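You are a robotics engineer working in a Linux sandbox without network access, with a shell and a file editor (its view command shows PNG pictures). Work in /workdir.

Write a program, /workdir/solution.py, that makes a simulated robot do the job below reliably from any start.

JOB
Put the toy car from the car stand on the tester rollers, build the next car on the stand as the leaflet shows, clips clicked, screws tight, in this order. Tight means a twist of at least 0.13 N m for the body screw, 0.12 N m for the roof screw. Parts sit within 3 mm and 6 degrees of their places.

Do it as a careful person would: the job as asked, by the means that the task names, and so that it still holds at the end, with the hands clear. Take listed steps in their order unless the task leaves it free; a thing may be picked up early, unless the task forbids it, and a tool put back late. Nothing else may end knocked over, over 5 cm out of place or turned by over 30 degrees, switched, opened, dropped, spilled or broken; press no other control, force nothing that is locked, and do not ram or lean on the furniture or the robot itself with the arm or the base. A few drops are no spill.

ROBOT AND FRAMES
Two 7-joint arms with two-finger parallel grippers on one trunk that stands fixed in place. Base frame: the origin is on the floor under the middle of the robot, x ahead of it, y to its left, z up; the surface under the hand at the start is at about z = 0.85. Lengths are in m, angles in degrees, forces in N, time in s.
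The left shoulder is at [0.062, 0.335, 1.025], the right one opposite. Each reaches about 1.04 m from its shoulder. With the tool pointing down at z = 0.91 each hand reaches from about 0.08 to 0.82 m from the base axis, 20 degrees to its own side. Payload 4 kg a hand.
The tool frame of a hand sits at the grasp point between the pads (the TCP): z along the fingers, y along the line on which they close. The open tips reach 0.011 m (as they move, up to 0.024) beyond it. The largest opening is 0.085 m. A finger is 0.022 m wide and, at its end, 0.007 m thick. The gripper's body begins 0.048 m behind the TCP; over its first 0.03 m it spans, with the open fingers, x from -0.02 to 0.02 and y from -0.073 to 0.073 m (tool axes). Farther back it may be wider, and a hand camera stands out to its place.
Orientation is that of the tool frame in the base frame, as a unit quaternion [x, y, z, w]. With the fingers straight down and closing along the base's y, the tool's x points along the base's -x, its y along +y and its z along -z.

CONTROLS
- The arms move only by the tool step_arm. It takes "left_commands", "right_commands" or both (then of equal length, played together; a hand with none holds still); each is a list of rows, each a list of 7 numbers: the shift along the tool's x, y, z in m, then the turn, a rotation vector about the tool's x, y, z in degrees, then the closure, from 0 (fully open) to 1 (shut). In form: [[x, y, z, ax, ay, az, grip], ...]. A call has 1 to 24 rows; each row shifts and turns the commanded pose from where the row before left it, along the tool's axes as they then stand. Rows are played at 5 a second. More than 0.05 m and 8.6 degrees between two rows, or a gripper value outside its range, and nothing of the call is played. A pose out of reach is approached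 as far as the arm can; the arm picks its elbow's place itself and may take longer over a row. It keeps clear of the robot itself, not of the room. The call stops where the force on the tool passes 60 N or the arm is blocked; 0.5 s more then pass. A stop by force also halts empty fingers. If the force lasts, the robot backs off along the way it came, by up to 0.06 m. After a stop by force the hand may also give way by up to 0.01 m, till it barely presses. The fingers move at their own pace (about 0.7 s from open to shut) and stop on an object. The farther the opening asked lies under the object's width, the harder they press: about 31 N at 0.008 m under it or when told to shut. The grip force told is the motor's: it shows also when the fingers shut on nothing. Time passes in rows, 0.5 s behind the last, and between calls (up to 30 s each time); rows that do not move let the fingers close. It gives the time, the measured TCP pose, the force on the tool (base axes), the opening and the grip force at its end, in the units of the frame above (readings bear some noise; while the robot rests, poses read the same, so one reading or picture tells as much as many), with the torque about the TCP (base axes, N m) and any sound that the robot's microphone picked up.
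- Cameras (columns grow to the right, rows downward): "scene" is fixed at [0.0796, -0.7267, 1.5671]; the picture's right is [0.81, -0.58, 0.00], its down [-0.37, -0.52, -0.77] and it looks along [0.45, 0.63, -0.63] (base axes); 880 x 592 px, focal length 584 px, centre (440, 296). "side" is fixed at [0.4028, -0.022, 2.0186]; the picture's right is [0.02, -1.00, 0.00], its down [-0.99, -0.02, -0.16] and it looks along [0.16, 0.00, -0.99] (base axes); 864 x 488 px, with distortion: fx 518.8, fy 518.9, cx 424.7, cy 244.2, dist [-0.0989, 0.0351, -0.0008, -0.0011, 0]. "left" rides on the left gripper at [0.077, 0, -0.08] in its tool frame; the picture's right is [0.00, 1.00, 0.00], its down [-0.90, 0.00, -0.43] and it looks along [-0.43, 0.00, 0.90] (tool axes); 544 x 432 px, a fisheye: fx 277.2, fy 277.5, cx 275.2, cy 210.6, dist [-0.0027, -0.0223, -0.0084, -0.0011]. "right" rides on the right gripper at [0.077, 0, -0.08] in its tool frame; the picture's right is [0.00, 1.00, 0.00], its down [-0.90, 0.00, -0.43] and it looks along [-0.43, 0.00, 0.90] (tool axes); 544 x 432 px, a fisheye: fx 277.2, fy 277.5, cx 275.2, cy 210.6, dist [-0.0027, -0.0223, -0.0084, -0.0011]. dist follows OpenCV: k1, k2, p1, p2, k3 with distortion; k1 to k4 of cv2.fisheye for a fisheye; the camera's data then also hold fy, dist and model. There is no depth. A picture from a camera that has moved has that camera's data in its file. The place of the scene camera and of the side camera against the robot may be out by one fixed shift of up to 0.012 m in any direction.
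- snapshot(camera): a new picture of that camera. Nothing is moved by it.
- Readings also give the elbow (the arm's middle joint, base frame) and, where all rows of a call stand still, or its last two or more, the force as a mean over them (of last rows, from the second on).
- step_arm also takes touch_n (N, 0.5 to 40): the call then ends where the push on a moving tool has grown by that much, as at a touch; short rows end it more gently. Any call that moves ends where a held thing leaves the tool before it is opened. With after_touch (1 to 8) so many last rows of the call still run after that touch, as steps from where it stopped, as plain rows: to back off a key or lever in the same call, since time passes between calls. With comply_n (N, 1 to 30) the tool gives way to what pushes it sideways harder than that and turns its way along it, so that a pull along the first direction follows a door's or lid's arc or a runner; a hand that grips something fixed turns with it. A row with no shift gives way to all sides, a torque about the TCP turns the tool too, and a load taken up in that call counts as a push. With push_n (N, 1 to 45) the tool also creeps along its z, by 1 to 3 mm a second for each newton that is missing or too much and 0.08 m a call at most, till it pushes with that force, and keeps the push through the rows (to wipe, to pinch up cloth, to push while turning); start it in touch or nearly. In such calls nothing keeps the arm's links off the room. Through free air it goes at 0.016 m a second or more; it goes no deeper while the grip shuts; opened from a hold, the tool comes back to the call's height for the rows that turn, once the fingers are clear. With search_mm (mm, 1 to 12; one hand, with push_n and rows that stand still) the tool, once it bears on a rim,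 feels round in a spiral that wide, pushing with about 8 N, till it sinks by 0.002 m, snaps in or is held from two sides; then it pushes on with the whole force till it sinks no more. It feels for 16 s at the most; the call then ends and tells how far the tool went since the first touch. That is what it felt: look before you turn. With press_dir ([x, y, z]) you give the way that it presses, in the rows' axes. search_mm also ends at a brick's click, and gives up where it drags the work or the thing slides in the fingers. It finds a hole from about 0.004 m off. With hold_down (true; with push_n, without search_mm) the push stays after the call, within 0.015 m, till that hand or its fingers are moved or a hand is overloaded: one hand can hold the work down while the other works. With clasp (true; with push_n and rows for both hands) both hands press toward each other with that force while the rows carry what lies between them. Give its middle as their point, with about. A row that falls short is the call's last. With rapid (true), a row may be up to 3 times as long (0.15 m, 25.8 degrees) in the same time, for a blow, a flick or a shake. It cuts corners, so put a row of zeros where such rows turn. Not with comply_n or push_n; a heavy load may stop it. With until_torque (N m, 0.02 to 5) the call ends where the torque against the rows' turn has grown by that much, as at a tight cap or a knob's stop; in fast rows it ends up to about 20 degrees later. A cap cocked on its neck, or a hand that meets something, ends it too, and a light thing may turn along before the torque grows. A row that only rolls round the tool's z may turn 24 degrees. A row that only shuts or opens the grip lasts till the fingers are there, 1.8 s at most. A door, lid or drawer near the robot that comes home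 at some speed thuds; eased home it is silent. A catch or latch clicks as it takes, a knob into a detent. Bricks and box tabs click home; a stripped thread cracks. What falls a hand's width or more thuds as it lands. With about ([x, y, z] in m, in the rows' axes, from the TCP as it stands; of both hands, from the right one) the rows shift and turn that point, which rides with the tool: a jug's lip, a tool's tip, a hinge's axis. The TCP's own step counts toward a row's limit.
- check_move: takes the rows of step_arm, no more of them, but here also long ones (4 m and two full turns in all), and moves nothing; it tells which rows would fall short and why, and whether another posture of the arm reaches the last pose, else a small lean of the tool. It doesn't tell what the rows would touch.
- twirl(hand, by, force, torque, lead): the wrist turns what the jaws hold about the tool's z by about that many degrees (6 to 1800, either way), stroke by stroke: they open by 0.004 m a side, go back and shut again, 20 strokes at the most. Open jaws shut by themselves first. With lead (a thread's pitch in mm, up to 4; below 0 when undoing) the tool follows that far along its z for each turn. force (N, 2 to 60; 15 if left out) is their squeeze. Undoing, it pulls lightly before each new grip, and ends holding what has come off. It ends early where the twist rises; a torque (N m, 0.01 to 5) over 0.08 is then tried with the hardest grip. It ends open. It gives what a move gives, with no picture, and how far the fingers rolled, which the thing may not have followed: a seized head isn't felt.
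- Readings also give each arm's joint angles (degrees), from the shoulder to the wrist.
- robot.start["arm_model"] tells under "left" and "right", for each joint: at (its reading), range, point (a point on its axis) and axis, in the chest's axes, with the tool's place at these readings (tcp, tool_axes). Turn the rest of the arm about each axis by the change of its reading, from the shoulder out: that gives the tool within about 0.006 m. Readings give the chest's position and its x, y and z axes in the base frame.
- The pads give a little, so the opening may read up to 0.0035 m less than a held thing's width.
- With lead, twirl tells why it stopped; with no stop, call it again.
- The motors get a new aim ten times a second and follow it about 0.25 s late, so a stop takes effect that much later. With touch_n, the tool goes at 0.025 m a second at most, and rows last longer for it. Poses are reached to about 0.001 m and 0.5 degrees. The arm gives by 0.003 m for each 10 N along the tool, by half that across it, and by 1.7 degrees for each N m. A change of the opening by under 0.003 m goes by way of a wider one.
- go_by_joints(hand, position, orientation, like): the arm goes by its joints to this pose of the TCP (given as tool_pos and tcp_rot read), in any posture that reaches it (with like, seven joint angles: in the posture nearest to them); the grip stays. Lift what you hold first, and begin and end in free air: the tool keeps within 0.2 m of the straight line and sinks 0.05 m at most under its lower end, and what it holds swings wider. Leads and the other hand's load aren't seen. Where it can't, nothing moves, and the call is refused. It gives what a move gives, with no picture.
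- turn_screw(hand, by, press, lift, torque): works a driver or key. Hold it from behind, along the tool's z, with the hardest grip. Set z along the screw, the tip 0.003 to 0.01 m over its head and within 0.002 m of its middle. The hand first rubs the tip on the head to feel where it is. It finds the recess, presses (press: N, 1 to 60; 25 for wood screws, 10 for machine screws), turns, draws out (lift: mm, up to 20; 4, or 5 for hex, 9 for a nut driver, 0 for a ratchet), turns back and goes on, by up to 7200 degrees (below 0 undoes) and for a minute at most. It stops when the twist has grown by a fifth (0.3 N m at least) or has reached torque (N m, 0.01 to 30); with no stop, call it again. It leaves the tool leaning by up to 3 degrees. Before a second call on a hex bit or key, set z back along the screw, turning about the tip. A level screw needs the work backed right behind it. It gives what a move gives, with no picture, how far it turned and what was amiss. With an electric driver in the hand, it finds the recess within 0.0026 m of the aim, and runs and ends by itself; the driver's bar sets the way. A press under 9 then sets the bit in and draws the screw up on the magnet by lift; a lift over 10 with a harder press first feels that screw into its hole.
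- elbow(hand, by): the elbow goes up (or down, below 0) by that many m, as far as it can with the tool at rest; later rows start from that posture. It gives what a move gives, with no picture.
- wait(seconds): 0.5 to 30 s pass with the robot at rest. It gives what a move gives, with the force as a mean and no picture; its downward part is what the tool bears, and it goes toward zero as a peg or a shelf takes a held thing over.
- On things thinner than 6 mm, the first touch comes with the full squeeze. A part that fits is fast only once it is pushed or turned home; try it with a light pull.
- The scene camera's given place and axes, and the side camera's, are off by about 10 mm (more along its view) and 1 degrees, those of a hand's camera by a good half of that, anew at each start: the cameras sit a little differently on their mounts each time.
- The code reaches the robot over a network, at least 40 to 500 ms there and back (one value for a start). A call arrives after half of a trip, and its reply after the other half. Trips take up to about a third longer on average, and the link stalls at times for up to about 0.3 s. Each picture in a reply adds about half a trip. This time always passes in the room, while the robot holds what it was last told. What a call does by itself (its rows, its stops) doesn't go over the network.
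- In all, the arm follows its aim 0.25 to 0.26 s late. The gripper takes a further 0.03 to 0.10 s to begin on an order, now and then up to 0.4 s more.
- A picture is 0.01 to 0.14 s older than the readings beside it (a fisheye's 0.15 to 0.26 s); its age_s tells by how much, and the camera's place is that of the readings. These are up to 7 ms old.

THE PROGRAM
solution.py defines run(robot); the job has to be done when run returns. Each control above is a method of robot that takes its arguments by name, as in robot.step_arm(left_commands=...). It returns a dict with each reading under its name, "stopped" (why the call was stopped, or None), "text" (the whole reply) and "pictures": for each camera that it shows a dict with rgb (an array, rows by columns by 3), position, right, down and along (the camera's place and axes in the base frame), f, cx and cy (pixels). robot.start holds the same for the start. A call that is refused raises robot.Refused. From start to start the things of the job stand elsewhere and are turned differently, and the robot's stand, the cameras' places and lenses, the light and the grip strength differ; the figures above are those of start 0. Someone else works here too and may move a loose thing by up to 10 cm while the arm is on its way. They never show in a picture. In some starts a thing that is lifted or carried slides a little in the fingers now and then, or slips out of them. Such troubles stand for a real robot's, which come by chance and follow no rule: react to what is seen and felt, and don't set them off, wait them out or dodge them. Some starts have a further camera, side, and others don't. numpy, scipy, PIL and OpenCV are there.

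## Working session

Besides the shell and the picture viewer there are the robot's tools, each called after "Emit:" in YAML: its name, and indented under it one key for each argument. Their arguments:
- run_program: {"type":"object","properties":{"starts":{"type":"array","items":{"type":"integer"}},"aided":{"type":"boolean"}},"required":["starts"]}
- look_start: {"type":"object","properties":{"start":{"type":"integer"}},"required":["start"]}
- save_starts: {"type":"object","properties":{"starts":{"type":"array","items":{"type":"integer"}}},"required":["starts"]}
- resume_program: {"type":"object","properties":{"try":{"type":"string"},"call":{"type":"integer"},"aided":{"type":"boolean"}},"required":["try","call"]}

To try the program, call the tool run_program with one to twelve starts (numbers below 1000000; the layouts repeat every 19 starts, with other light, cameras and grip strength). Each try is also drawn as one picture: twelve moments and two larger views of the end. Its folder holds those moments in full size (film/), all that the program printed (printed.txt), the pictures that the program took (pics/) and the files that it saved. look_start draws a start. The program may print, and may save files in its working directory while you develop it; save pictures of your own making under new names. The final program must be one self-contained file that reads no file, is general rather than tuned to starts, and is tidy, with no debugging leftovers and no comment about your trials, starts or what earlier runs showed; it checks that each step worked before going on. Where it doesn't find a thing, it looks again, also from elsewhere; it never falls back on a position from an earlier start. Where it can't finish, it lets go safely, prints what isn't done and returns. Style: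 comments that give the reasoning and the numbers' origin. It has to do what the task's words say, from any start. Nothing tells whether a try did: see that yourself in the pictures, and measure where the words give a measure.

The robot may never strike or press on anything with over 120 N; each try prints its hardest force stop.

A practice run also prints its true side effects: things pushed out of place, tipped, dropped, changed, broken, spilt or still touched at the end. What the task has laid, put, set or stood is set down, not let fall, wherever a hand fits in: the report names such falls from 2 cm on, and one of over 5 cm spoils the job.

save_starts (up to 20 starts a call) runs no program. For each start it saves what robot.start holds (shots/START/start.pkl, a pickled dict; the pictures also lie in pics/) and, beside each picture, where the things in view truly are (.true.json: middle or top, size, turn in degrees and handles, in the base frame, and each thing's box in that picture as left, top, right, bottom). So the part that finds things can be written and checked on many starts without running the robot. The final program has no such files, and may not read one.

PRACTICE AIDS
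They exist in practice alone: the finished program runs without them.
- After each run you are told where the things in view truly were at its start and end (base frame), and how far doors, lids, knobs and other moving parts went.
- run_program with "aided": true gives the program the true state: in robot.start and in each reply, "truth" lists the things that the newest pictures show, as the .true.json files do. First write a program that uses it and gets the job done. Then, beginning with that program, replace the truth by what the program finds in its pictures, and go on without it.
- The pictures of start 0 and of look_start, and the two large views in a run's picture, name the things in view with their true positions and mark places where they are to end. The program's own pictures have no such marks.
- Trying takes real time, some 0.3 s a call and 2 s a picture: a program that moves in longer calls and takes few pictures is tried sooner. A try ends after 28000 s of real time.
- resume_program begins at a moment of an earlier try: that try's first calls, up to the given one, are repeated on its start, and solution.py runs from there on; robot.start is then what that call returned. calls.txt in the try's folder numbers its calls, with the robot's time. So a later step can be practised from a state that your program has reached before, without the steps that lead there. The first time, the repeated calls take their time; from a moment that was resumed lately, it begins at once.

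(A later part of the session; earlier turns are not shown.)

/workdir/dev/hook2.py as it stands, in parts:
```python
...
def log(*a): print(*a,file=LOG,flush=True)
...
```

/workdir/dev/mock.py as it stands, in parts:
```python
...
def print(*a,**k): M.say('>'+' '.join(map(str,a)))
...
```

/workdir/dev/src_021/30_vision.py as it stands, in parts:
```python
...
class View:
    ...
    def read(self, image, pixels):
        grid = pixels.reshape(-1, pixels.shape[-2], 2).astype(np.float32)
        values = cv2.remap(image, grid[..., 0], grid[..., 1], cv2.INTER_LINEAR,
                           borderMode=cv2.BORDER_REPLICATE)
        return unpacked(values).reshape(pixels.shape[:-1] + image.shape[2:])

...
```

```bash
cd /workdir && sed -n 24,70p dev/src/35_calibration.py && sed -n 1,32p dev/src/37_finding.py && cat dev/hook2.py dev/stress.py dev/cover.py
```

```text
def landmarks(view):
    """SIFT spots of the view, redrawn as from straight above so that all views look alike."""
    cell, coarse, level = 0.8 * MM, 8, BENCH + 15 * MM
    middle = (view.on_level(view.centre, level) + view.eye) / 2
    grid = at_height(level_grid(square(middle, 0.32), cell), level)
    picture = packed(view.read(cv2.cvtColor(view.rgb, cv2.COLOR_RGB2GRAY), view.project(grid)), np.uint8)
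    few = grid[::coarse, ::coarse]
    seen = view.sees(few.reshape(-1, 3)).reshape(few.shape[:2]).astype(np.uint8)
    seen = cv2.resize(cv2.erode(seen, np.ones((3, 3))), picture.shape[::-1], interpolation=cv2.INTER_NEAREST)
    sift = cv2.SIFT_create(1500, contrastThreshold=0.02, enable_precise_upscale=True)
    # Large blobs have no sharp middle.
    spots, codes = sift.compute(picture, [spot for spot in sift.detect(picture, seen) if spot.size < 12])
    if len(spots) < 2:
        return None
    points = grid[0, 0] + at_height(np.array([spot.pt for spot in spots]) * cell, 0.0)
    return points, view.local_rays(view.project(points)), codes


def calibrate(views):
    """The mount's error that makes matched rays meet, and how many pairs then do."""
    marks = [landmarks(view) for view in views]
    pairs = []
    for i, j in itertools.combinations([k for k, mark in enumerate(marks) if mark], 2):
        for best, runner_up in cv2.BFMatcher().knnMatch(marks[i][2], marks[j][2], k=2):
            a, b = best.queryIdx, best.trainIdx
            if best.distance < 0.7 * runner_up.distance and flat_distance(marks[i][0][a], marks[j][0][b]) < 0.05:
                pairs.append((i, j, marks[i][1][a], marks[j][1][b]))
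    if len(pairs) < 50:
        return np.eye(4), 0
    view_a, view_b, rays_a, rays_b = map(np.array, zip(*pairs))
    nominal = np.array([view.nominal for view in views])

    def misses(x):
        """How far each pair of rays is from sharing a plane, in pixels."""
        poses = nominal @ frame(x[:3] * MM, turn(x[3:]))
        a = np.einsum("nij,nj->ni", poses[view_a, :3, :3], rays_a)
        b = np.einsum("nij,nj->ni", poses[view_b, :3, :3], rays_b)
        base = unit(poses[view_b, :3, 3] - poses[view_a, :3, 3])
        spread = np.sqrt((np.cross(base, a) ** 2 + np.cross(base, b) ** 2).sum(1))
        return (np.cross(a, b) * base).sum(1) / spread * views[0].focal[0]

    x = np.zeros(6)
    for scale in (4.0, 0.4):
        x = least_squares(misses, x, loss="cauchy", f_scale=scale, x_scale=[1, 1, 1, 0.2, 0.2, 0.2]).x
    return frame(x[:3] * MM, turn(x[3:])), int((np.abs(misses(x)) < 0.5).sum())

# ----------------------------------------------------------------------------
# Finding a thing: where its colour shows from all sides, how it would have to
# lie to fill that space, and whether its edges are there.
# ----------------------------------------------------------------------------

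ROUND = 24  # the symmetry of a round thing: a grasp every 15 degrees is choice enough
LOOSE = 8  # by how many degrees one fit may tilt a thing that has fallen


class Kind:
    """What a thing looks like and how it may lie.

    skin: the part of it that has the colour. levels: how high over the bench
    its lowest point may be, in mm. symmetry: in how many yaws it looks the
    same. tilt: by how many degrees it may lean. rings: radii of the circles
    on its top, for things whose colour does not set them off. accent: a colour
    and a line of points, in mm, that have it. signs: lines that tell its top
    from its foot. falls: the turns, as rotation vectors, by which it may have
    toppled. pivot: a point, in mm, on an axle along x about which it swings.
    """

    def __init__(self, shape, colour, skin=None, levels=(0, 5), symmetry=1, tilt=0.1, rings=(),
                 accent=None, signs=(), falls=(), pivot=None):
        self.shape, self.colour, self.levels, self.symmetry = shape, colour, levels, symmetry
        self.tilt, self.rings, self.accent = tilt, rings, accent
        self.signs = Shape(marks=signs) if signs else None
        skin = skin or shape
        self.centre, self.cell = skin.middle, max(1.5 * MM, skin.radius / 24)
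        self.skin = skin.filling(max(skin.radius / 5, 5 * MM), 1.5 * MM)
        # Points around the skin, where its colour has to end.
        reach = 6 * self.cell

# ---- dev hooks: logging and picture saving
import pickle, time, re, sys, traceback
np.set_printoptions(suppress=True,precision=1,linewidth=200)
LOG=open('log.txt','w');NCALL=[0];TRUTH={};T0=time.time();JOB=[None];CLK=[0]
NAMES={'old car':'toy car','ballast ring':'ballast weight','horn':'horn unit','left seat':'bucket seat','right seat':'bucket seat','body':'body shell','roof':'roof panel','front body screw':'body screw','rear body screw':'body screw'}
def log(*a): print(*a,file=LOG,flush=True)
def pp(T): return f'{T[:3,3]*1000} y{yaw_of(T):.1f}'+(f' t{tilt_of(T):.1f}' if tilt_of(T)>.25 else '')
def vs(name,shape,T):
    c=apply(T,shape.middle);xs=TRUTH.get(NAMES.get(name,name))
    if not xs: return ''
    x=min(xs,key=lambda x:np.linalg.norm(np.array(x.get('centre',x.get('top')))-c));p=np.array(x.get('centre',x.get('top')))
    return f" <true-est {(p-c)@T[:3,:3]*1000} y{wrap(x.get('yaw',0)-yaw_of(T)):.0f} t{x.get('tilt',0)}>"
_call=Arm.call
def _logged(self,control,**k):
    o=_call(self,control,**k);NCALL[0]+=1;CLK[0]=o.get('clock',CLK[0])
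    if o.get('truth'):
        t=o['truth'];t=t['things'] if isinstance(t,dict) else t;TRUTH.clear()
        for x in t: TRUTH.setdefault(x['name'],[]).append(x)
    if control=='snapshot':
        T=self.tool;pic=dict(o['pictures'][k['camera']]);J=JOB[0]
        pickle.dump(dict(pic=pic,pose=(T[:3,3],T[:3,:3]),width=self.width,mount=np.eye(4) if self.mount is None else self.mount,truth=o.get('truth'),side=self.side,
            state=J and {t.name:(t.pose,t.fixed) for t in [*J.things,J.stand]},tray=J and J.tray,load=self.load and self.load.name,hold=self.hold,by=[f.name for f in traceback.extract_stack()[-6:-2]]),open(f'v{NCALL[0]:04d}.pkl','wb'))
        log(f'#{NCALL[0]} snap');return o
    extra=' '.join(l for l in o['text'].split('\n') if not l.startswith(('left_','right_','chest','clock','left joints','right joints')))
    extra=re.sub(r'stopped in row \d+ \((left|right) hand\): the force on the tool changed by as much as was asked; the commanded pose now lies on the row.s line, as far along as the tool got','TOUCH',extra)
    lean,yaw=lean_and_yaw(self.tool);s=self.side
    log(f"#{NCALL[0]} {CLK[0]:.0f}s {s[0]}",'' if control=='step_arm' else control,{a:b for a,b in k.items() if 'commands' not in a and a!='hand'} or '',self.tool[:3,3]*1000,f'y{yaw:.1f}',lean[:2],'F',o[s+'_force'],'Tz',o[s+'_ft_torque'][2],'w',round(self.width*1000,1),o[s+'_grip_force'],
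        'J',np.round(o[s+'_joint angles']).astype(int),vs(self.load.name,self.load.shape,self.tool@self.hold) if self.load else '',extra)
    return o
Arm.call=_logged
_fit,_cm,_find,_cal,_ft,_sag=fit,resemblance,find,calibrate,find_tray,sag
def fit(shape,pose,views,*a,**k):
    T,q=_fit(shape,pose,views,*a,**k);who=sys._getframe(1).f_code.co_name
    if who=='track' or who=='<listcomp>' and sys._getframe(2).f_code.co_name=='track': pass
    if 0:
        J=JOB[0];D=inverse(J.chassis.pose)@T;p=J.roof.base if J.roof.base.fixed else J.chassis
        log(f'  TRACK q{q:.2f} moved {D[:2,3]*1000} {yaw_of(D):.1f}'+vs(p.name,p.shape,T@inverse(J.chassis.pose)@p.pose))
    elif who in('confirm','check_place'):
        name=[t.name for t in [*JOB[0].things,JOB[0].stand] if t.shape is shape][0];D=inverse(pose)@T
        log(f'  FIT {who} {name} q{q:.2f} moved {(apply(D,shape.middle)-shape.middle)*1000} r{turn_vector(D[:3,:3])}'+vs(name,shape,T))
    return T,q
def resemblance(*a):
    m=_cm(*a);who=sys._getframe(1).f_code.co_name
    if who in('confirm','check_place'): log(f'  COL {who} {m:.2f}')
    return m
def find(kind,*a,**k):
    f=_find(kind,*a,**k);name=[t.name for t in [*JOB[0].things,JOB[0].stand] if t.shape is kind.shape and t.kind.colour==kind.colour][0]
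    log('  FIND',name,kind.levels,' | '.join(f'{s:.2f} {pp(T)}' for s,T in f[:3]));return f
def find_tray(*a):
    T=_ft(*a);log('  FIND tray',None if T is None else pp(T));return T
def calibrate(v):
    M,n=_cal(v);log('  MOUNT',CAMERA[:3,:3]@M[:3,3]*1000,n);return M,n
def wrapm(cls,name,after=None,before=None):
    f=getattr(cls,name)
    def g(self,*a,**k):
        if before: before(self,*a,**k)
        r=f(self,*a,**k)
        if after: after(self,r,*a,**k)
        return r
    setattr(cls,name,g)
wrapm(Job,'run',before=lambda J:JOB.__setitem__(0,J),after=lambda J,r:log('END',CLK[0],'s real',round(time.time()-T0),'rss',__import__('resource').getrusage(0).ru_maxrss//1024))
wrapm(Job,'persist',before=lambda J,n,s:log(f'== {n} at #{NCALL[0]} {CLK[0]:.0f}s real {time.time()-T0:.0f}'))
wrapm(Job,'straighten',before=lambda J:log('  CAR',pp(inverse(J.stand.pose)@J.chassis.pose)),after=lambda J,r:log('  CAR',r,pp(inverse(J.stand.pose)@J.chassis.pose),'stand',pp(J.stand.pose)))
wrapm(Bench,'study',after=lambda J,r,p,g:log(f'  STUDY {p.name} {r[0]:.2f} {pp(r[1])} from {pp(inverse(g)@r[1])} n{len(r[2])}'+vs(p.name,p.shape,r[1])))
wrapm(Job,'plan',after=lambda J,m,p:log(f'  PLAN {m.arm.side} g{[*p.grasps,*p.spares].index(m.grasp)} c{m.cost:.1f}','final' if m.final else 'RELAY '+pp(m.end)))
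wrapm(Job,'press_in',after=lambda J,r,A,p:log(f'  PRESS {p.name} {r}',(inverse(p.goal)@A.tool@A.hold)[:3,3]*1000,A.heard))
wrapm(Job,'follow_slip',before=lambda J,A,v:(setattr(A,'h0',A.hold),log('  HOLD'+vs(A.load.name,A.load.shape,v.tool@A.hold))),after=lambda J,r,A,v:A.h0 is A.hold or log('  SLIP',pp(inverse(A.h0)@A.hold)))
def _tr(J,r,*a,**k):
    if J.chassis.fixed:
        D=inverse(J.c0)@J.chassis.pose;p=J.roof.base if J.roof.base.fixed else J.chassis
        log(f'  TRACK n{len(a[0])} moved {D[:2,3]*1000} {yaw_of(D):.1f}'+vs(p.name,p.shape,p.pose))
wrapm(Job,'track',before=lambda J,*a,**k:setattr(J,'c0',J.chassis.pose),after=_tr)
wrapm(Bench,'route',after=lambda J,w,A,g:A.load and log(f'  ROUTE {A.load.name} lift {(w[1,2]-w[0,2])*1000:.0f} low',np.round([(A.load.room.lowest(pose_at(k)@A.hold)-BENCH)*1000 for k in w[1::4]]).astype(int).tolist()))
wrapm(Arm,'unwind',before=lambda A:log('  UNWIND',A.side,A.reply[A.side+'_joint angles']))
_ti=Trouble.__init__
def _t(self,*a): _ti(self,*a);log('  TROUBLE',*a)
Trouble.__init__=_t
_run=run
def run(robot):
    try: _run(robot)
    except Exception: log(traceback.format_exc());print(traceback.format_exc()[-400:])

# ---- dev stress: drop parts on purpose to practise the recovery
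ATTEMPTS=6
SR=[None];DONE=set();DROP=[None]
_travel=Bench.travel
def travel(J,arm,goal,rest=False):
    if SR[0] is None: SR[0]=np.random.default_rng(int(abs(J.left.reply['left_tool_pos'][0]*1e4+J.right.reply['right_tool_pos'][1]*1e8)))
    if arm.load and arm.load.name not in DONE:
        DONE.add(arm.load.name);r=SR[0]
        if r.random()<.5: DROP[0]=[arm,0 if r.random()<.35 else r.uniform(.05,.9),0]
    return _travel(J,arm,goal,rest)
Bench.travel=travel
_pl=Arm._play
def _play(A,poses,**o):
    d=DROP[0]
    if d and d[0] is A and A.load:
        d[2]+=1
        if d[2]==(1 if d[1]==0 else 2):
            DROP[0]=None;k=max(0,len(poses)-2) if d[1]==0 else int(d[1]*len(poses));k=min(k,len(poses)-1)
            if k: _pl(A,poses[:k])
            log(f'  DROP {A.load.name} share {d[1]:.2f} low {(A.load.room.lowest(A.tool@A.hold)-BENCH)*1000:.0f} at',pp(A.tool@A.hold))
            w=A.width;A.set_opening(w+(3.3 if A.load.name=='front axle' else 8)*MM);_pl(A,[poses[k]]*3)
            A.set_opening(0);_pl(A,[A.aim]);log('  DROP failed');poses=poses[k:]
    return _pl(A,poses,**o)
Arm._play=_play
Job.tighten=lambda J,s:None
_sv=Bench.survey
def survey(J):
    if J.surveys>=2: raise Trouble('no more surveys')
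    _sv(J)
Bench.survey=survey
_lo=Job.let_go
def run(robot):
    J=Job(robot);JOB[0]=J;bad=[]
    try:
        for p in J.parts:
            if 'screw' in p.name and p.name!='front body screw' and SR[0].random()<.6: continue
            if not J.persist(p.name,functools.partial(J.mount,p)):
                bad.append(p.name)
                if p.name in('chassis','body') or p.name=='roof': break
            if CLK[0]>2000: break
    except Exception: log(traceback.format_exc());print(traceback.format_exc()[-400:])
    log('END',bad,CLK[0],'s real',round(time.time()-T0),'rss',__import__('resource').getrusage(0).ru_maxrss//1024);print('bad',bad)
"""Planner coverage: random toppled poses. usage: cover.py layoutStart n partIndex..."""
src=open('/workdir/dev/mock.py').read().split('_plan=Job.plan')[0];exec(src)
s,n=int(sys.argv[1]),int(sys.argv[2])
M=Mock(s,0);J=Job(M);M.bind(J)
for t,o in zip(J.things,M.objs): t.pose=o.pose
J.stand.pose=M.stand;J.tray=find_tray(0,0);J.overview=M.V
J.note_footing();home={p:p.pose for p in J.parts}
ROOM=[0];_nm=Planner.next_move
def nm(P): ROOM[0]=P.room;return _nm(P)
Planner.next_move=nm
def why(part,P,pts):
    out=[]
    for k,g in enumerate([*part.grasps,*part.spares]):
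        best=None
        for tw in part.kind.twins(P):
            T=tw@inverse(g.hold)
            if T[2,2]>-.47: continue
            low=(hand_solid(g.width).lowest(T)-min(part.shape.lowest(P),BENCH+.004))*1000
            gap=min(hand_solid(w).gap(T,pts,.008) for w in(g.width,g.opening))*1000
            r=''.join(a.side[0] for a in J.arms if a.reaches(T) and a.extends_to(raised(T,.045)))
            e=(low>.5,bool(r),gap,f'g{k}:L{np.degrees(np.arccos(min(1,-T[2,2]))):.0f} {r or "-"} {gap:.0f}'+('' if low>.5 else f' low{low:.1f}'))
            best=max(best,e) if best else e
        if best: out.append(best)
    return ' | '.join(b[3] for b in sorted(out)[::-1][:4])
rng=np.random.default_rng(1)
for i in map(int,sys.argv[3:]):
    part=J.parts[i]
    for k,p in enumerate(J.parts): p.pose=p.goal if k<i else home[p]
    spots=fs(J,part);J.free_spots=lambda p:spots;pts=J.obstacles(part);res=[];t0=time.time()
    while len(res)<n:
        rest=part.kind.rests[-1 if 'axle' in part.name else rng.integers(1,len(part.kind.rests))]
        a=home[part][:2,3];xy=a+rng.uniform(0,.9)*(J.stand.pose[:2,3]-a)+rng.normal(0,.025,2)
        q=apply(inverse(J.tray),[*xy,BENCH]);z=BENCH+(.004 if abs(q[0])<.093 and abs(q[1])<.245 else 0)
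        P=shifted(frame(yaw=rng.uniform(0,360))@rest,[*xy,z])
        if part.shape.gap(P,pts)<.0005 or q[0]<-.135 or flat_distance(xy,J.stand.pose[:3,3])<.03 or BACK_ROW.gap(J.tray,np.array([[*xy,BENCH+.053]]))<.02: continue
        part.pose=P;chain=''
        try:
            for step in range(5):
                m=J.plan(part);chain+=('C' if ROOM[0]<0 else '')+m.arm.side[0]
                if m.final: break
                part.pose=m.end
            else: chain+='?'
        except Trouble: chain+='!'
        res.append(chain)
        if chain[-1] in'!?' or 'C' in chain: print('   ',chain,'tray xy',(q[:2]*1000).round(),'z',(P[:3,2]).round(1),'x',P[:3,0].round(1),f'gap {part.shape.gap(P,pts)*1000:.0f}',why(part,P,pts))
    print(part.name,f'{(time.time()-t0)/n:.0f}s',' '.join(res),flush=True)
```

```bash
cd /workdir && ls runs | tail -30 && cat dev/t23.py && cat /tmp/go.sh; nproc; free -g; for p in 'ballast ring' 'roof screw'; do grep -h "STUDY $p" runs/02[01]_*/log.txt | awk '{print $4}' | sort | tr '\n' ' '; echo; done
```

```text
017_start37
018_start0
019_start38
019_start39
019_start40
019_start41
019_start42
019_start43
019_start44
019_start45
019_start46
019_start47
019_start48
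019_start49
020_start50
020_start51
020_start52
020_start53
020_start54
020_start55
020_start56
020_start57
021_start58
021_start59
021_start60
021_start61
021_start62
021_start63
021_start64
021_start65
"""replay studies offline: t23.py name run..."""
exec(open('/workdir/dev/st.py').read())
import time
def parse(s):
    m=re.search(r'\[\s*([-\d.]+)\s+([-\d.]+)\s+([-\d.]+)\s*\] y([-\d.]+)(?: t([\d.]+))?',s);return np.array(list(map(float,m.groups()[:3])))*MM,float(m[4]),float(m[5] or 0)
def vs(v,name,shape,T):
    c=apply(T,shape.middle);x=truth(v,name,c)
    return f"<{(np.array(x['centre'])-c)@T[:3,:3]*1000} y{wrap(x.get('yaw',0)-yaw_of(T)):.0f} t{x.get('tilt',0)}>" if x else ''
class B(Bench):
    def __init__(s,views):
        T=setup(views[0]);s.T=T;s.things=[t for k,t in T.items() if k!='stand'];s.views=views
    def looks_at(s,*a): return s.views
name=sys.argv[1]
for run in sys.argv[2:]:
    run,*ks=run.split(':');run=glob.glob(f'/workdir/runs/*_start{run}')[0].split('/')[-1];S=studies(run,name)
    for k,(ns,l) in enumerate(S):
        if ks and str(k) not in ks: continue
        V=[ld(run,n) for n in ns];b=B(V);part=b.T[name];p,y,t=parse(l)
        if k: part.upset,part.kind=True,part.kind.but(toppled_odds=.92)
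        x=truth(V[0],name,p)
        c=np.array(x['centre']) if x and np.linalg.norm(np.array(x['centre'])-p)<.05 else p+[0,0,.012]
        g=frame([*(c[:2]+[.004,-.003]),p[2] if t<25 else max(BENCH,p[2]-.012)],yaw=y)
        if k==0 or t<25: g=frame(p,yaw=y)
        t0=time.time();s,T,_=b.study(part,g)
        print(run,k,'was',re.search(r' (\d\.\d\d) ',l)[1],f't{t:.0f}',re.search('<.*',l)[0][10:] if '<' in l else '','NOW',f'{s:.2f}',pp(T),'up',T[2,:3],vs(V[0],name,part.shape,T),f'{time.time()-t0:.0f}s',flush=True)
cd /workdir
(python3 dev/t23.py 'motor axle' 59:0:1:2 60:1 63:1 57:1:4 65:1:2 > /tmp/a.txt;python3 dev/t23.py 'ballast ring' 62:0:1:2:3 63:1:2:3:4:5:6:7:8 59:1:2:3:4:5 60:1 >> /tmp/a.txt ) &  python3 dev/t23.py 'horn' 62:1 58:1 >/tmp/b.txt; python3 dev/t23.py roof 59:1 60:1:2 >>/tmp/b.txt;python3 dev/t23.py 'front body screw' 63:0:1:2 65:1:2:3 >>/tmp/b.txt; python3 dev/t23.py 'left seat' 58 59 60 61 62 63 64  >>/tmp/b.txt; python3 dev/t23.py 'roof screw' 58 61 64 52 53 >>/tmp/b.txt; python3 dev/t23.py 'front axle' 59 63  >>/tmp/b.txt; wait; cat /tmp/a.txt /tmp/b.txt | sed -E 's/ +/ /g; s/^02._start//; s/was (....) t([0-9]+) .*NOW/\1 t\2 NOW/; s/ up \[[^]]*\]//'
2
               total        used        free      shared  buff/cache   available
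Mem:               3           0           3           0           0           3
Swap:              0           0           0
0.00 0.00 0.00 0.00 0.00 0.00 0.00 0.00 0.00 0.15 0.23 0.25 0.26 0.27 0.27 0.28 0.29 0.29 0.29 0.30 0.30 0.31 0.32 0.33 0.35 0.36 0.37 0.38 0.51 0.60 0.60 0.62 0.62 0.66 0.68 0.71 0.71 0.71 0.72 0.72 0.74 0.75 0.76 0.76 0.78 0.79 0.79 0.79 
0.56 0.57 0.57 0.60 0.64 0.65 
```

```bash
cd /workdir; cat dev/mock.py
```

```text
"""Kinematic mock: tests the job's logic, reach and clearance with faked vision. usage: mock.py start [trouble seed]"""
exec(open('/workdir/dev/vdev.py').read())
import time,traceback
cv2.setNumThreads(1)
NAMES={'old car':'toy car','ballast ring':'ballast weight','horn':'horn unit','left seat':'bucket seat','right seat':'bucket seat','body':'body shell','roof':'roof panel','front body screw':'body screw','rear body screw':'body screw'}
def world(s):
    V=survey(s);tr=truths(V);c=tr['toy car'][0];c=frame([c[0,3],c[1,3],.8903],yaw=-35);tr['toy car']=[c]
    tr['tester']=[frame([c[0,3]+.198,c[1,3]-.307,.85],yaw=-90)];tr['driver']=[frame([c[0,3]+.049,c[1,3]-.457,.85])]
    if s==27:
        i=int(np.argmin([flat_distance(T[:3,3],(.54,.183)) for T in tr['body screw']]))
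        tr['body screw'][i]=frame([.54,.183,.865],turn([105,0,0]))@frame([0,0,-.014])
    return V,tr
class Obj:
    def __init__(s,name,kind,pose): s.name,s.kind,s.shape,s.pose,s.fixed,s.turn=name,kind,kind.shape,pose,False,0
class Mock:
    class Refused(Exception): pass
    def __init__(m,s,seed):
        m.V,m.tr=world(s);m.rng=np.random.default_rng(seed or 0);m.trouble=bool(seed);m.clock=0;m.warn=[];m.calls=0
        m.T={'left':hand_pose([.3477,.1443,1.2018],0),'right':hand_pose([.3428,-.1552,1.2098],0)};m.w={'left':.085,'right':.085};m.held={'left':None,'right':None}
        m.start=m.reply('');m.blank=np.zeros((432,544,3),np.uint8)
    def bind(m,job):
        m.job=job;m.objs=[];m.stand=frame([*m.tr['toy car'][0][:2,3],STAND_TOP],yaw=-35)
        for t in job.things: m.objs.append(Obj(t.name,t.kind,m.tr[NAMES.get(t.name,t.name)].pop(0)))
    def reply(m,text,stopped=None):
        o={'text':text,'stopped':stopped,'clock':m.clock}
        for s in m.T: o[s+'_tool_pos']=m.T[s][:3,3].tolist();o[s+'_tcp_rot']=Rotation.from_matrix(m.T[s][:3,:3]).as_quat().tolist();o[s+'_gripper_width']=m.w[s];w=apply(m.T[s],-WRIST*UP);g=1 if s=='left' else -1;o[s+'_joint angles']=[-g*np.degrees(np.arctan2(w[1]-.335*g,w[0]-.062))]*7
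        return o
    def say(m,t):
        if t not in m.warn[-3:]: m.warn.append(t)
    def goal(m,part):
        b=m.stand if part.base.name=='stand' else [o for o in m.objs if o.name==part.base.name][0].pose
        return b@part.place
    def grip(m,s,ask):
        T=m.T[s]
        if m.held[s]:
            if ask>m.w[s]+.001:
                o=m.held[s][0];m.held[s]=None;m.w[s]=ask
                if not o.fixed and 'axle' not in o.name and abs(o.shape.lowest(o.pose)-.852)>.004: m.say(f'{o.name} released at {o.shape.lowest(o.pose):.3f}')
            return
        if ask<m.w[s]:
            for o in m.objs:
                p=apply(inverse(T)@o.pose,o.shape.crust);p=p[(abs(p[:,0])<.0107)&(p[:,2]<finger_reach(m.w[s]*.8)-.0003)&(p[:,2]>-.02)&(abs(p[:,1])<m.w[s]/2+.001)]
                if o.name=='body' and any(x.name=='roof' and x.fixed for x in m.objs) or o.fixed and 'screw' in o.name and m.w[s]>.05: continue
                if len(p)>1 and np.ptp(p[:,1])>ask:
                    m.w[s]=np.ptp(p[:,1])
                    if not o.fixed: m.held[s]=(o,frame([0,-(p[:,1].max()+p[:,1].min())/2,0])@inverse(T)@o.pose)
                    return
        m.w[s]=ask
    def fall(m,o,xy):
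        rest=o.kind.rests[-1 if 'axle' in o.name else m.rng.integers(len(o.kind.rests))]
        for k in range(100):
            P=shifted(frame(yaw=m.rng.uniform(0,360))@rest,[*(xy+m.rng.uniform(-1,1,2)*min(.07,.01*k)),.85])
            if P[0,3]>.27 and P[0,3]<.62 and P[1,3]>-.48 and all(x is o or o.shape.gap(P,apply(x.pose,x.shape.crust)*[1,1,0]+[0,0,.856])>.02 for x in m.objs): break
        o.fell=1;o.pose=P;m.say(f'[trouble {o.name} -> {P[:2,3]*1000} tilt {tilt_of(P):.0f}]')
    def step_arm(m,left_commands=None,right_commands=None,touch_n=None,until_torque=None):
        s='left' if left_commands else 'right';rows=left_commands or right_commands;arm=getattr(m.job,s);m.calls+=1
        assert 1<=len(rows)<=24;m.clock+=.8;text=''
        for r in rows:
            sh,an=np.linalg.norm(r[:3]),np.linalg.norm(r[3:6])
            if sh>.05 or an>(24.001 if r[:5]==[0]*5 else 8.6) or not 0<=r[6]<=1: raise AssertionError(f'bad row {r}')
        for r in rows:
            m.clock+=.2;m.grip(s,.085*(1-r[6]));N=m.T[s]@frame(r[:3],turn(r[3:6]))
            line=N[:3,3]-WRIST*N[:3,2]-arm.shoulder;L=np.linalg.norm(line)
            if L>.735 or L<.24: m.say(f'out of reach {s} {N[:3,3]} {L:.3f}');return m.reply('hand out of reach')
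            f=turn(unit(np.cross(UP,line))*np.degrees(np.arccos((L*L+FOREARM**2-UPPER_ARM**2)/(2*L*FOREARM))))@unit(line)
            if f@N[:3,2]<np.cos(np.radians(118)): m.say(f'bend {s} {N[:3,3]}')
            h=m.held[s]
            if until_torque and r[5]>0:
                o=min(m.objs,key=lambda o:flat_distance(o.pose[:3,3],N[:3,3])+('screw' not in o.name));o.turn+=r[5]
                if o.turn>1500: m.T[s]=N;return m.reply('','torque')
            if h and touch_n:
                o=h[0];P=N@h[1];part=arm.load;G=m.goal(part);d=flat_distance(P[:3,3],G[:3,3])
                z=P[2,3]-(G[2,3] if d<.001 else G[2,3]+part.entry) if d<.02 else o.shape.lowest(P)-.852
                for R in part.rests:
                    R=m.job.tray@R
                    if flat_distance(P[:3,3],R[:3,3])<.003 and abs(tilt_of(R)-tilt_of(P))<5: z=P[2,3]-R[2,3]
                if z<0:
                    m.T[s]=raised(N,-z);o.pose=m.T[s]@h[1]
                    if d<.001: o.fixed=True;o.pose=min(o.kind.twins(G),key=lambda t:np.linalg.norm(t-o.pose));text='heard: snap'*part.clips
                    return m.reply(text,'touch')
            m.T[s]=N
            if h:
                h[0].pose=N@h[1] if not h[0].fixed else h[0].pose
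                if m.trouble and not touch_n and len(h[0].kind.rests)>1 and np.linalg.norm(r[:3])>.015 and m.rng.random()<(.06 if 'axle' in h[0].name and not hasattr(h[0],'fell') else .01):
                    m.held[s]=None;m.w[s]=0;m.fall(h[0],N[:2,3]);return m.reply('','a held thing left')
            for o in m.objs:
                if h and o is h[0]: continue
                if np.linalg.norm(o.pose[:3,3]-N[:3,3])>.45: continue
                if m.trouble and not o.fixed and 'axle' not in o.name and len(o.kind.rests)>1 and np.linalg.norm(o.pose[:3,3]-N[:3,3])<.1 and N[2,3]>.93 and m.rng.random()<.004: m.fall(o,o.pose[:2,3]+m.rng.uniform(-.06,.06,2))
                pts=apply(o.pose,o.shape.crust);g=hand_solid(int(round(m.w[s]*1000))).gap(N,pts)
                if g<-.0012 and not(o.fixed and 'screw' in o.name and not touch_n and np.linalg.norm(r[:3])<.002) or o.name=='driver' and g<.012: m.say(f'{s} hand hits {o.name} {g*1000:.0f} (doing {getattr(m,"doing","")})')
                if h and not touch_n and not h[0].fixed and h[0].name!='body' and h[0].shape.gap(h[0].pose,pts)<-.001: m.say(f'{h[0].name} hits {o.name}')
        return m.reply(text)
    def twirl(m,hand,by,force,torque,lead):
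        m.clock+=6;m.T[hand]=m.T[hand]@frame(yaw=by/2);m.w[hand]=.0225;return m.reply('','the twist at the wrist rose to the torque asked for')
    def snapshot(m,camera):
        m.clock+=.5;C=m.T[camera]@CAMERA
        return {'text':'','stopped':None,'pictures':{camera:dict(rgb=m.blank,right=C[:3,0],down=C[:3,1],along=C[:3,2],f=277,cx=275,cy=210,dist=[0]*4)}}
def noisy(P): return shifted(P,M.rng.normal(0,.0002,3))
def mid(o,P): return apply(P,o.shape.middle)
def near(shape,pose,lim):
    o=min((o for o in M.objs if o.shape is shape),key=lambda o:np.linalg.norm(mid(o,o.pose)-mid(o,pose)))
    P=o.pose
    if o.kind.symmetry==ROUND: P=P@frame(yaw=yaw_of(inverse(P)@pose))
    else: P=min(o.kind.twins(P),key=lambda t:np.linalg.norm(t-pose))
    return (noisy(P),.6) if np.linalg.norm(mid(o,P)-mid(o,pose))<lim else (pose,.1)
def fit(shape,pose,views,slack,*a,**k): return near(CHASSIS if isinstance(shape,Group) else shape,pose,.006)
def slide(shape,pose,*a): return pose
def sag(*a): return 0
def find_tray(v,a): return frame([M.stand[0,3]-.191,M.stand[1,3]-.357,BENCH])
def refine(kind,pose,views,others=()): return near(kind.shape,pose,.01)[::-1] if len(best_views(views,apply(pose,kind.shape.middle),5,others))>1 else (0,pose)
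def resemblance(*a): return .9
def calibrate(v): return np.eye(4),200
def find(kind,views,area,others=()):
    return [(.6,noisy(o.pose)) for o in M.objs if o.shape is kind.shape and o.kind.colour==kind.colour and area[0]<o.pose[0,3]<area[1] and area[2]<o.pose[1,3]<area[3] and len(best_views(views,mid(o,o.pose),5))>1 and not any(sh is o.shape and np.linalg.norm(P[:3,3]-o.pose[:3,3])<.008 for sh,P in others)]
_fs=Bench.free_spots
def fs(self,part): self.overview=M.V;return _fs(self,part)
Bench.free_spots=fs
_plan=Job.plan
def plan(self,part):
    t=time.time();M.doing=part.name;mv=_plan(self,part);g=[*part.grasps,*part.spares].index(mv.grasp)
    if not mv.final or mv.cost>14 or g>3 or time.time()-t>5: M.say(f"{part.name}:{mv.arm.side[0]} g{g} c{mv.cost:.0f}"+('' if mv.final else f' relay->{np.round(mv.end[:2,3]*1000)} t{tilt_of(mv.end):.0f}')+f' {time.time()-t:.0f}s')
    return mv
Job.plan=plan
print_=print
def print(*a,**k): M.say('>'+' '.join(map(str,a)))
for arg in sys.argv[1:]:
    s,seed=(list(map(int,arg.split(':')))+[0])[:2];t=time.time()
    M=Mock(s,seed);J=Job(M);M.bind(J)
    try: J.run()
    except Exception: traceback.print_exc()
    print_(f'== {arg} clock {M.clock:.0f} calls {M.calls} cpu {time.time()-t:.0f}:',' | '.join(M.warn),flush=True)
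```

```bash
cd /workdir && python3 - <<'E'
import re,glob,collections
D=collections.defaultdict(list)
for f in sorted(glob.glob('runs/02[01]_*/log.txt')):
    seen=set()
    for l in open(f):
        m=re.match(r'\s+STUDY (.*?) (\d\.\d\d) ',l)
        if m and m[1] not in seen: seen.add(m[1]);D[m[1]].append(float(m[2]))
for k,v in D.items(): print(k,sorted(v))
E
for f in runs/020_*/log.txt; do echo $f; grep -E "TROUBLE|^END" $f | tr '\n' ';' | cut -c1-400; echo; done
```

```text
old car [0.38, 0.4, 0.41, 0.42, 0.43, 0.44, 0.44, 0.45, 0.47, 0.49, 0.51, 0.52, 0.55, 0.56, 0.56, 0.59]
chassis [0.43, 0.44, 0.45, 0.45, 0.46, 0.46, 0.46, 0.47, 0.47, 0.47, 0.48, 0.48, 0.49, 0.49, 0.49, 0.49]
motor axle [0.51, 0.51, 0.51, 0.52, 0.52, 0.52, 0.52, 0.53, 0.54, 0.54, 0.54, 0.54, 0.55, 0.56, 0.56, 0.57]
front axle [0.31, 0.48, 0.48, 0.48, 0.48, 0.48, 0.49, 0.49, 0.49, 0.5, 0.5, 0.51, 0.52, 0.54, 0.55]
horn [0.57, 0.58, 0.6, 0.63, 0.64, 0.64, 0.65, 0.68, 0.69, 0.71, 0.73, 0.74, 0.75, 0.75, 0.75]
ballast ring [0.6, 0.6, 0.66, 0.68, 0.71, 0.71, 0.72, 0.72, 0.74, 0.75, 0.76, 0.76, 0.78, 0.79, 0.79]
left seat [0.38, 0.42, 0.43, 0.46, 0.46, 0.47, 0.53, 0.57, 0.62, 0.62, 0.63, 0.63, 0.63, 0.65, 0.67]
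right seat [0.44, 0.44, 0.45, 0.47, 0.47, 0.47, 0.48, 0.57, 0.58, 0.59, 0.61, 0.63, 0.64, 0.66, 0.7]
dashboard [0.29, 0.4, 0.45, 0.47, 0.5, 0.53, 0.55, 0.57, 0.57, 0.57, 0.58, 0.62, 0.63, 0.64]
body [0.52, 0.52, 0.56, 0.56, 0.6, 0.6, 0.6, 0.6, 0.61, 0.62, 0.62, 0.63, 0.65]
front body screw [0.64, 0.65, 0.65, 0.69, 0.69, 0.7, 0.71, 0.72, 0.73, 0.73, 0.73, 0.75, 0.77]
rear body screw [0.57, 0.69, 0.72, 0.72, 0.73, 0.74, 0.75]
roof [0.7, 0.74, 0.75, 0.75, 0.75, 0.76, 0.76, 0.77, 0.77, 0.78, 0.79]
roof screw [0.56, 0.57, 0.57, 0.6, 0.64, 0.65]
runs/020_start50/log.txt
  TROUBLE it slipped out of the fingers;  TROUBLE it slipped out of the fingers;  TROUBLE it was not found;  TROUBLE it was not found;  TROUBLE it was not found;  TROUBLE it was not found;  TROUBLE it was not found;  TROUBLE it was not found;  TROUBLE it was not found;END 1691.6 s real 3010;

runs/020_start51/log.txt
  TROUBLE a finger came down on something;  TROUBLE a finger came down on something;  TROUBLE a finger came down on something;  TROUBLE a finger came down on something;  TROUBLE a finger came down on something;  TROUBLE it did not go in;  TROUBLE it did not go in;  TROUBLE it did not go in;  TROUBLE it did not go in;  TROUBLE it did not go in;  TROUBLE it did not go in;  TROUBLE it did not go in; 

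runs/020_start52/log.txt
  TROUBLE it is no longer where it was seen;END 1411.6 s real 2226;

runs/020_start53/log.txt
END 1355.9 s real 2192;

runs/020_start54/log.txt
END 1370.0 s real 2233;

runs/020_start55/log.txt
END 1233.0 s real 1976;

runs/020_start56/log.txt
  TROUBLE it did not go in;  TROUBLE it slipped out of the fingers;END 1607.2 s real 2803;

runs/020_start57/log.txt
  TROUBLE it slipped out of the fingers;  TROUBLE it did not go in;  TROUBLE it did not go in;  TROUBLE it slipped out of the fingers;  TROUBLE the move was stopped: stopped in row 1 (left hand): the held thing left the tool; the commanded pose is now the measured one;  TROUBLE it was not found;  TROUBLE it was not found;  TROUBLE it was not found;END 1540.7 s real 2530;
```

```bash
cd /workdir && cp -r dev/src dev/src_pre22 && python3 - <<'E'
exec(open('dev/ed.py').read())
import inspect
print(open('dev/ed.py').read())
E
```

```text
def sub(f,a,b,n=1):
    p='/workdir/dev/src/'+f;s=open(p).read();assert s.count(a)>=1,(f,a);assert n!=1 or s.count(a)==1,(f,a,s.count(a));open(p,'w').write(s.replace(a,b))
def between(f,a,b,new):
    p='/workdir/dev/src/'+f;s=open(p).read();i=s.index(a);j=s.index(b,i);open(p,'w').write(s[:i]+new+s[j:])
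```

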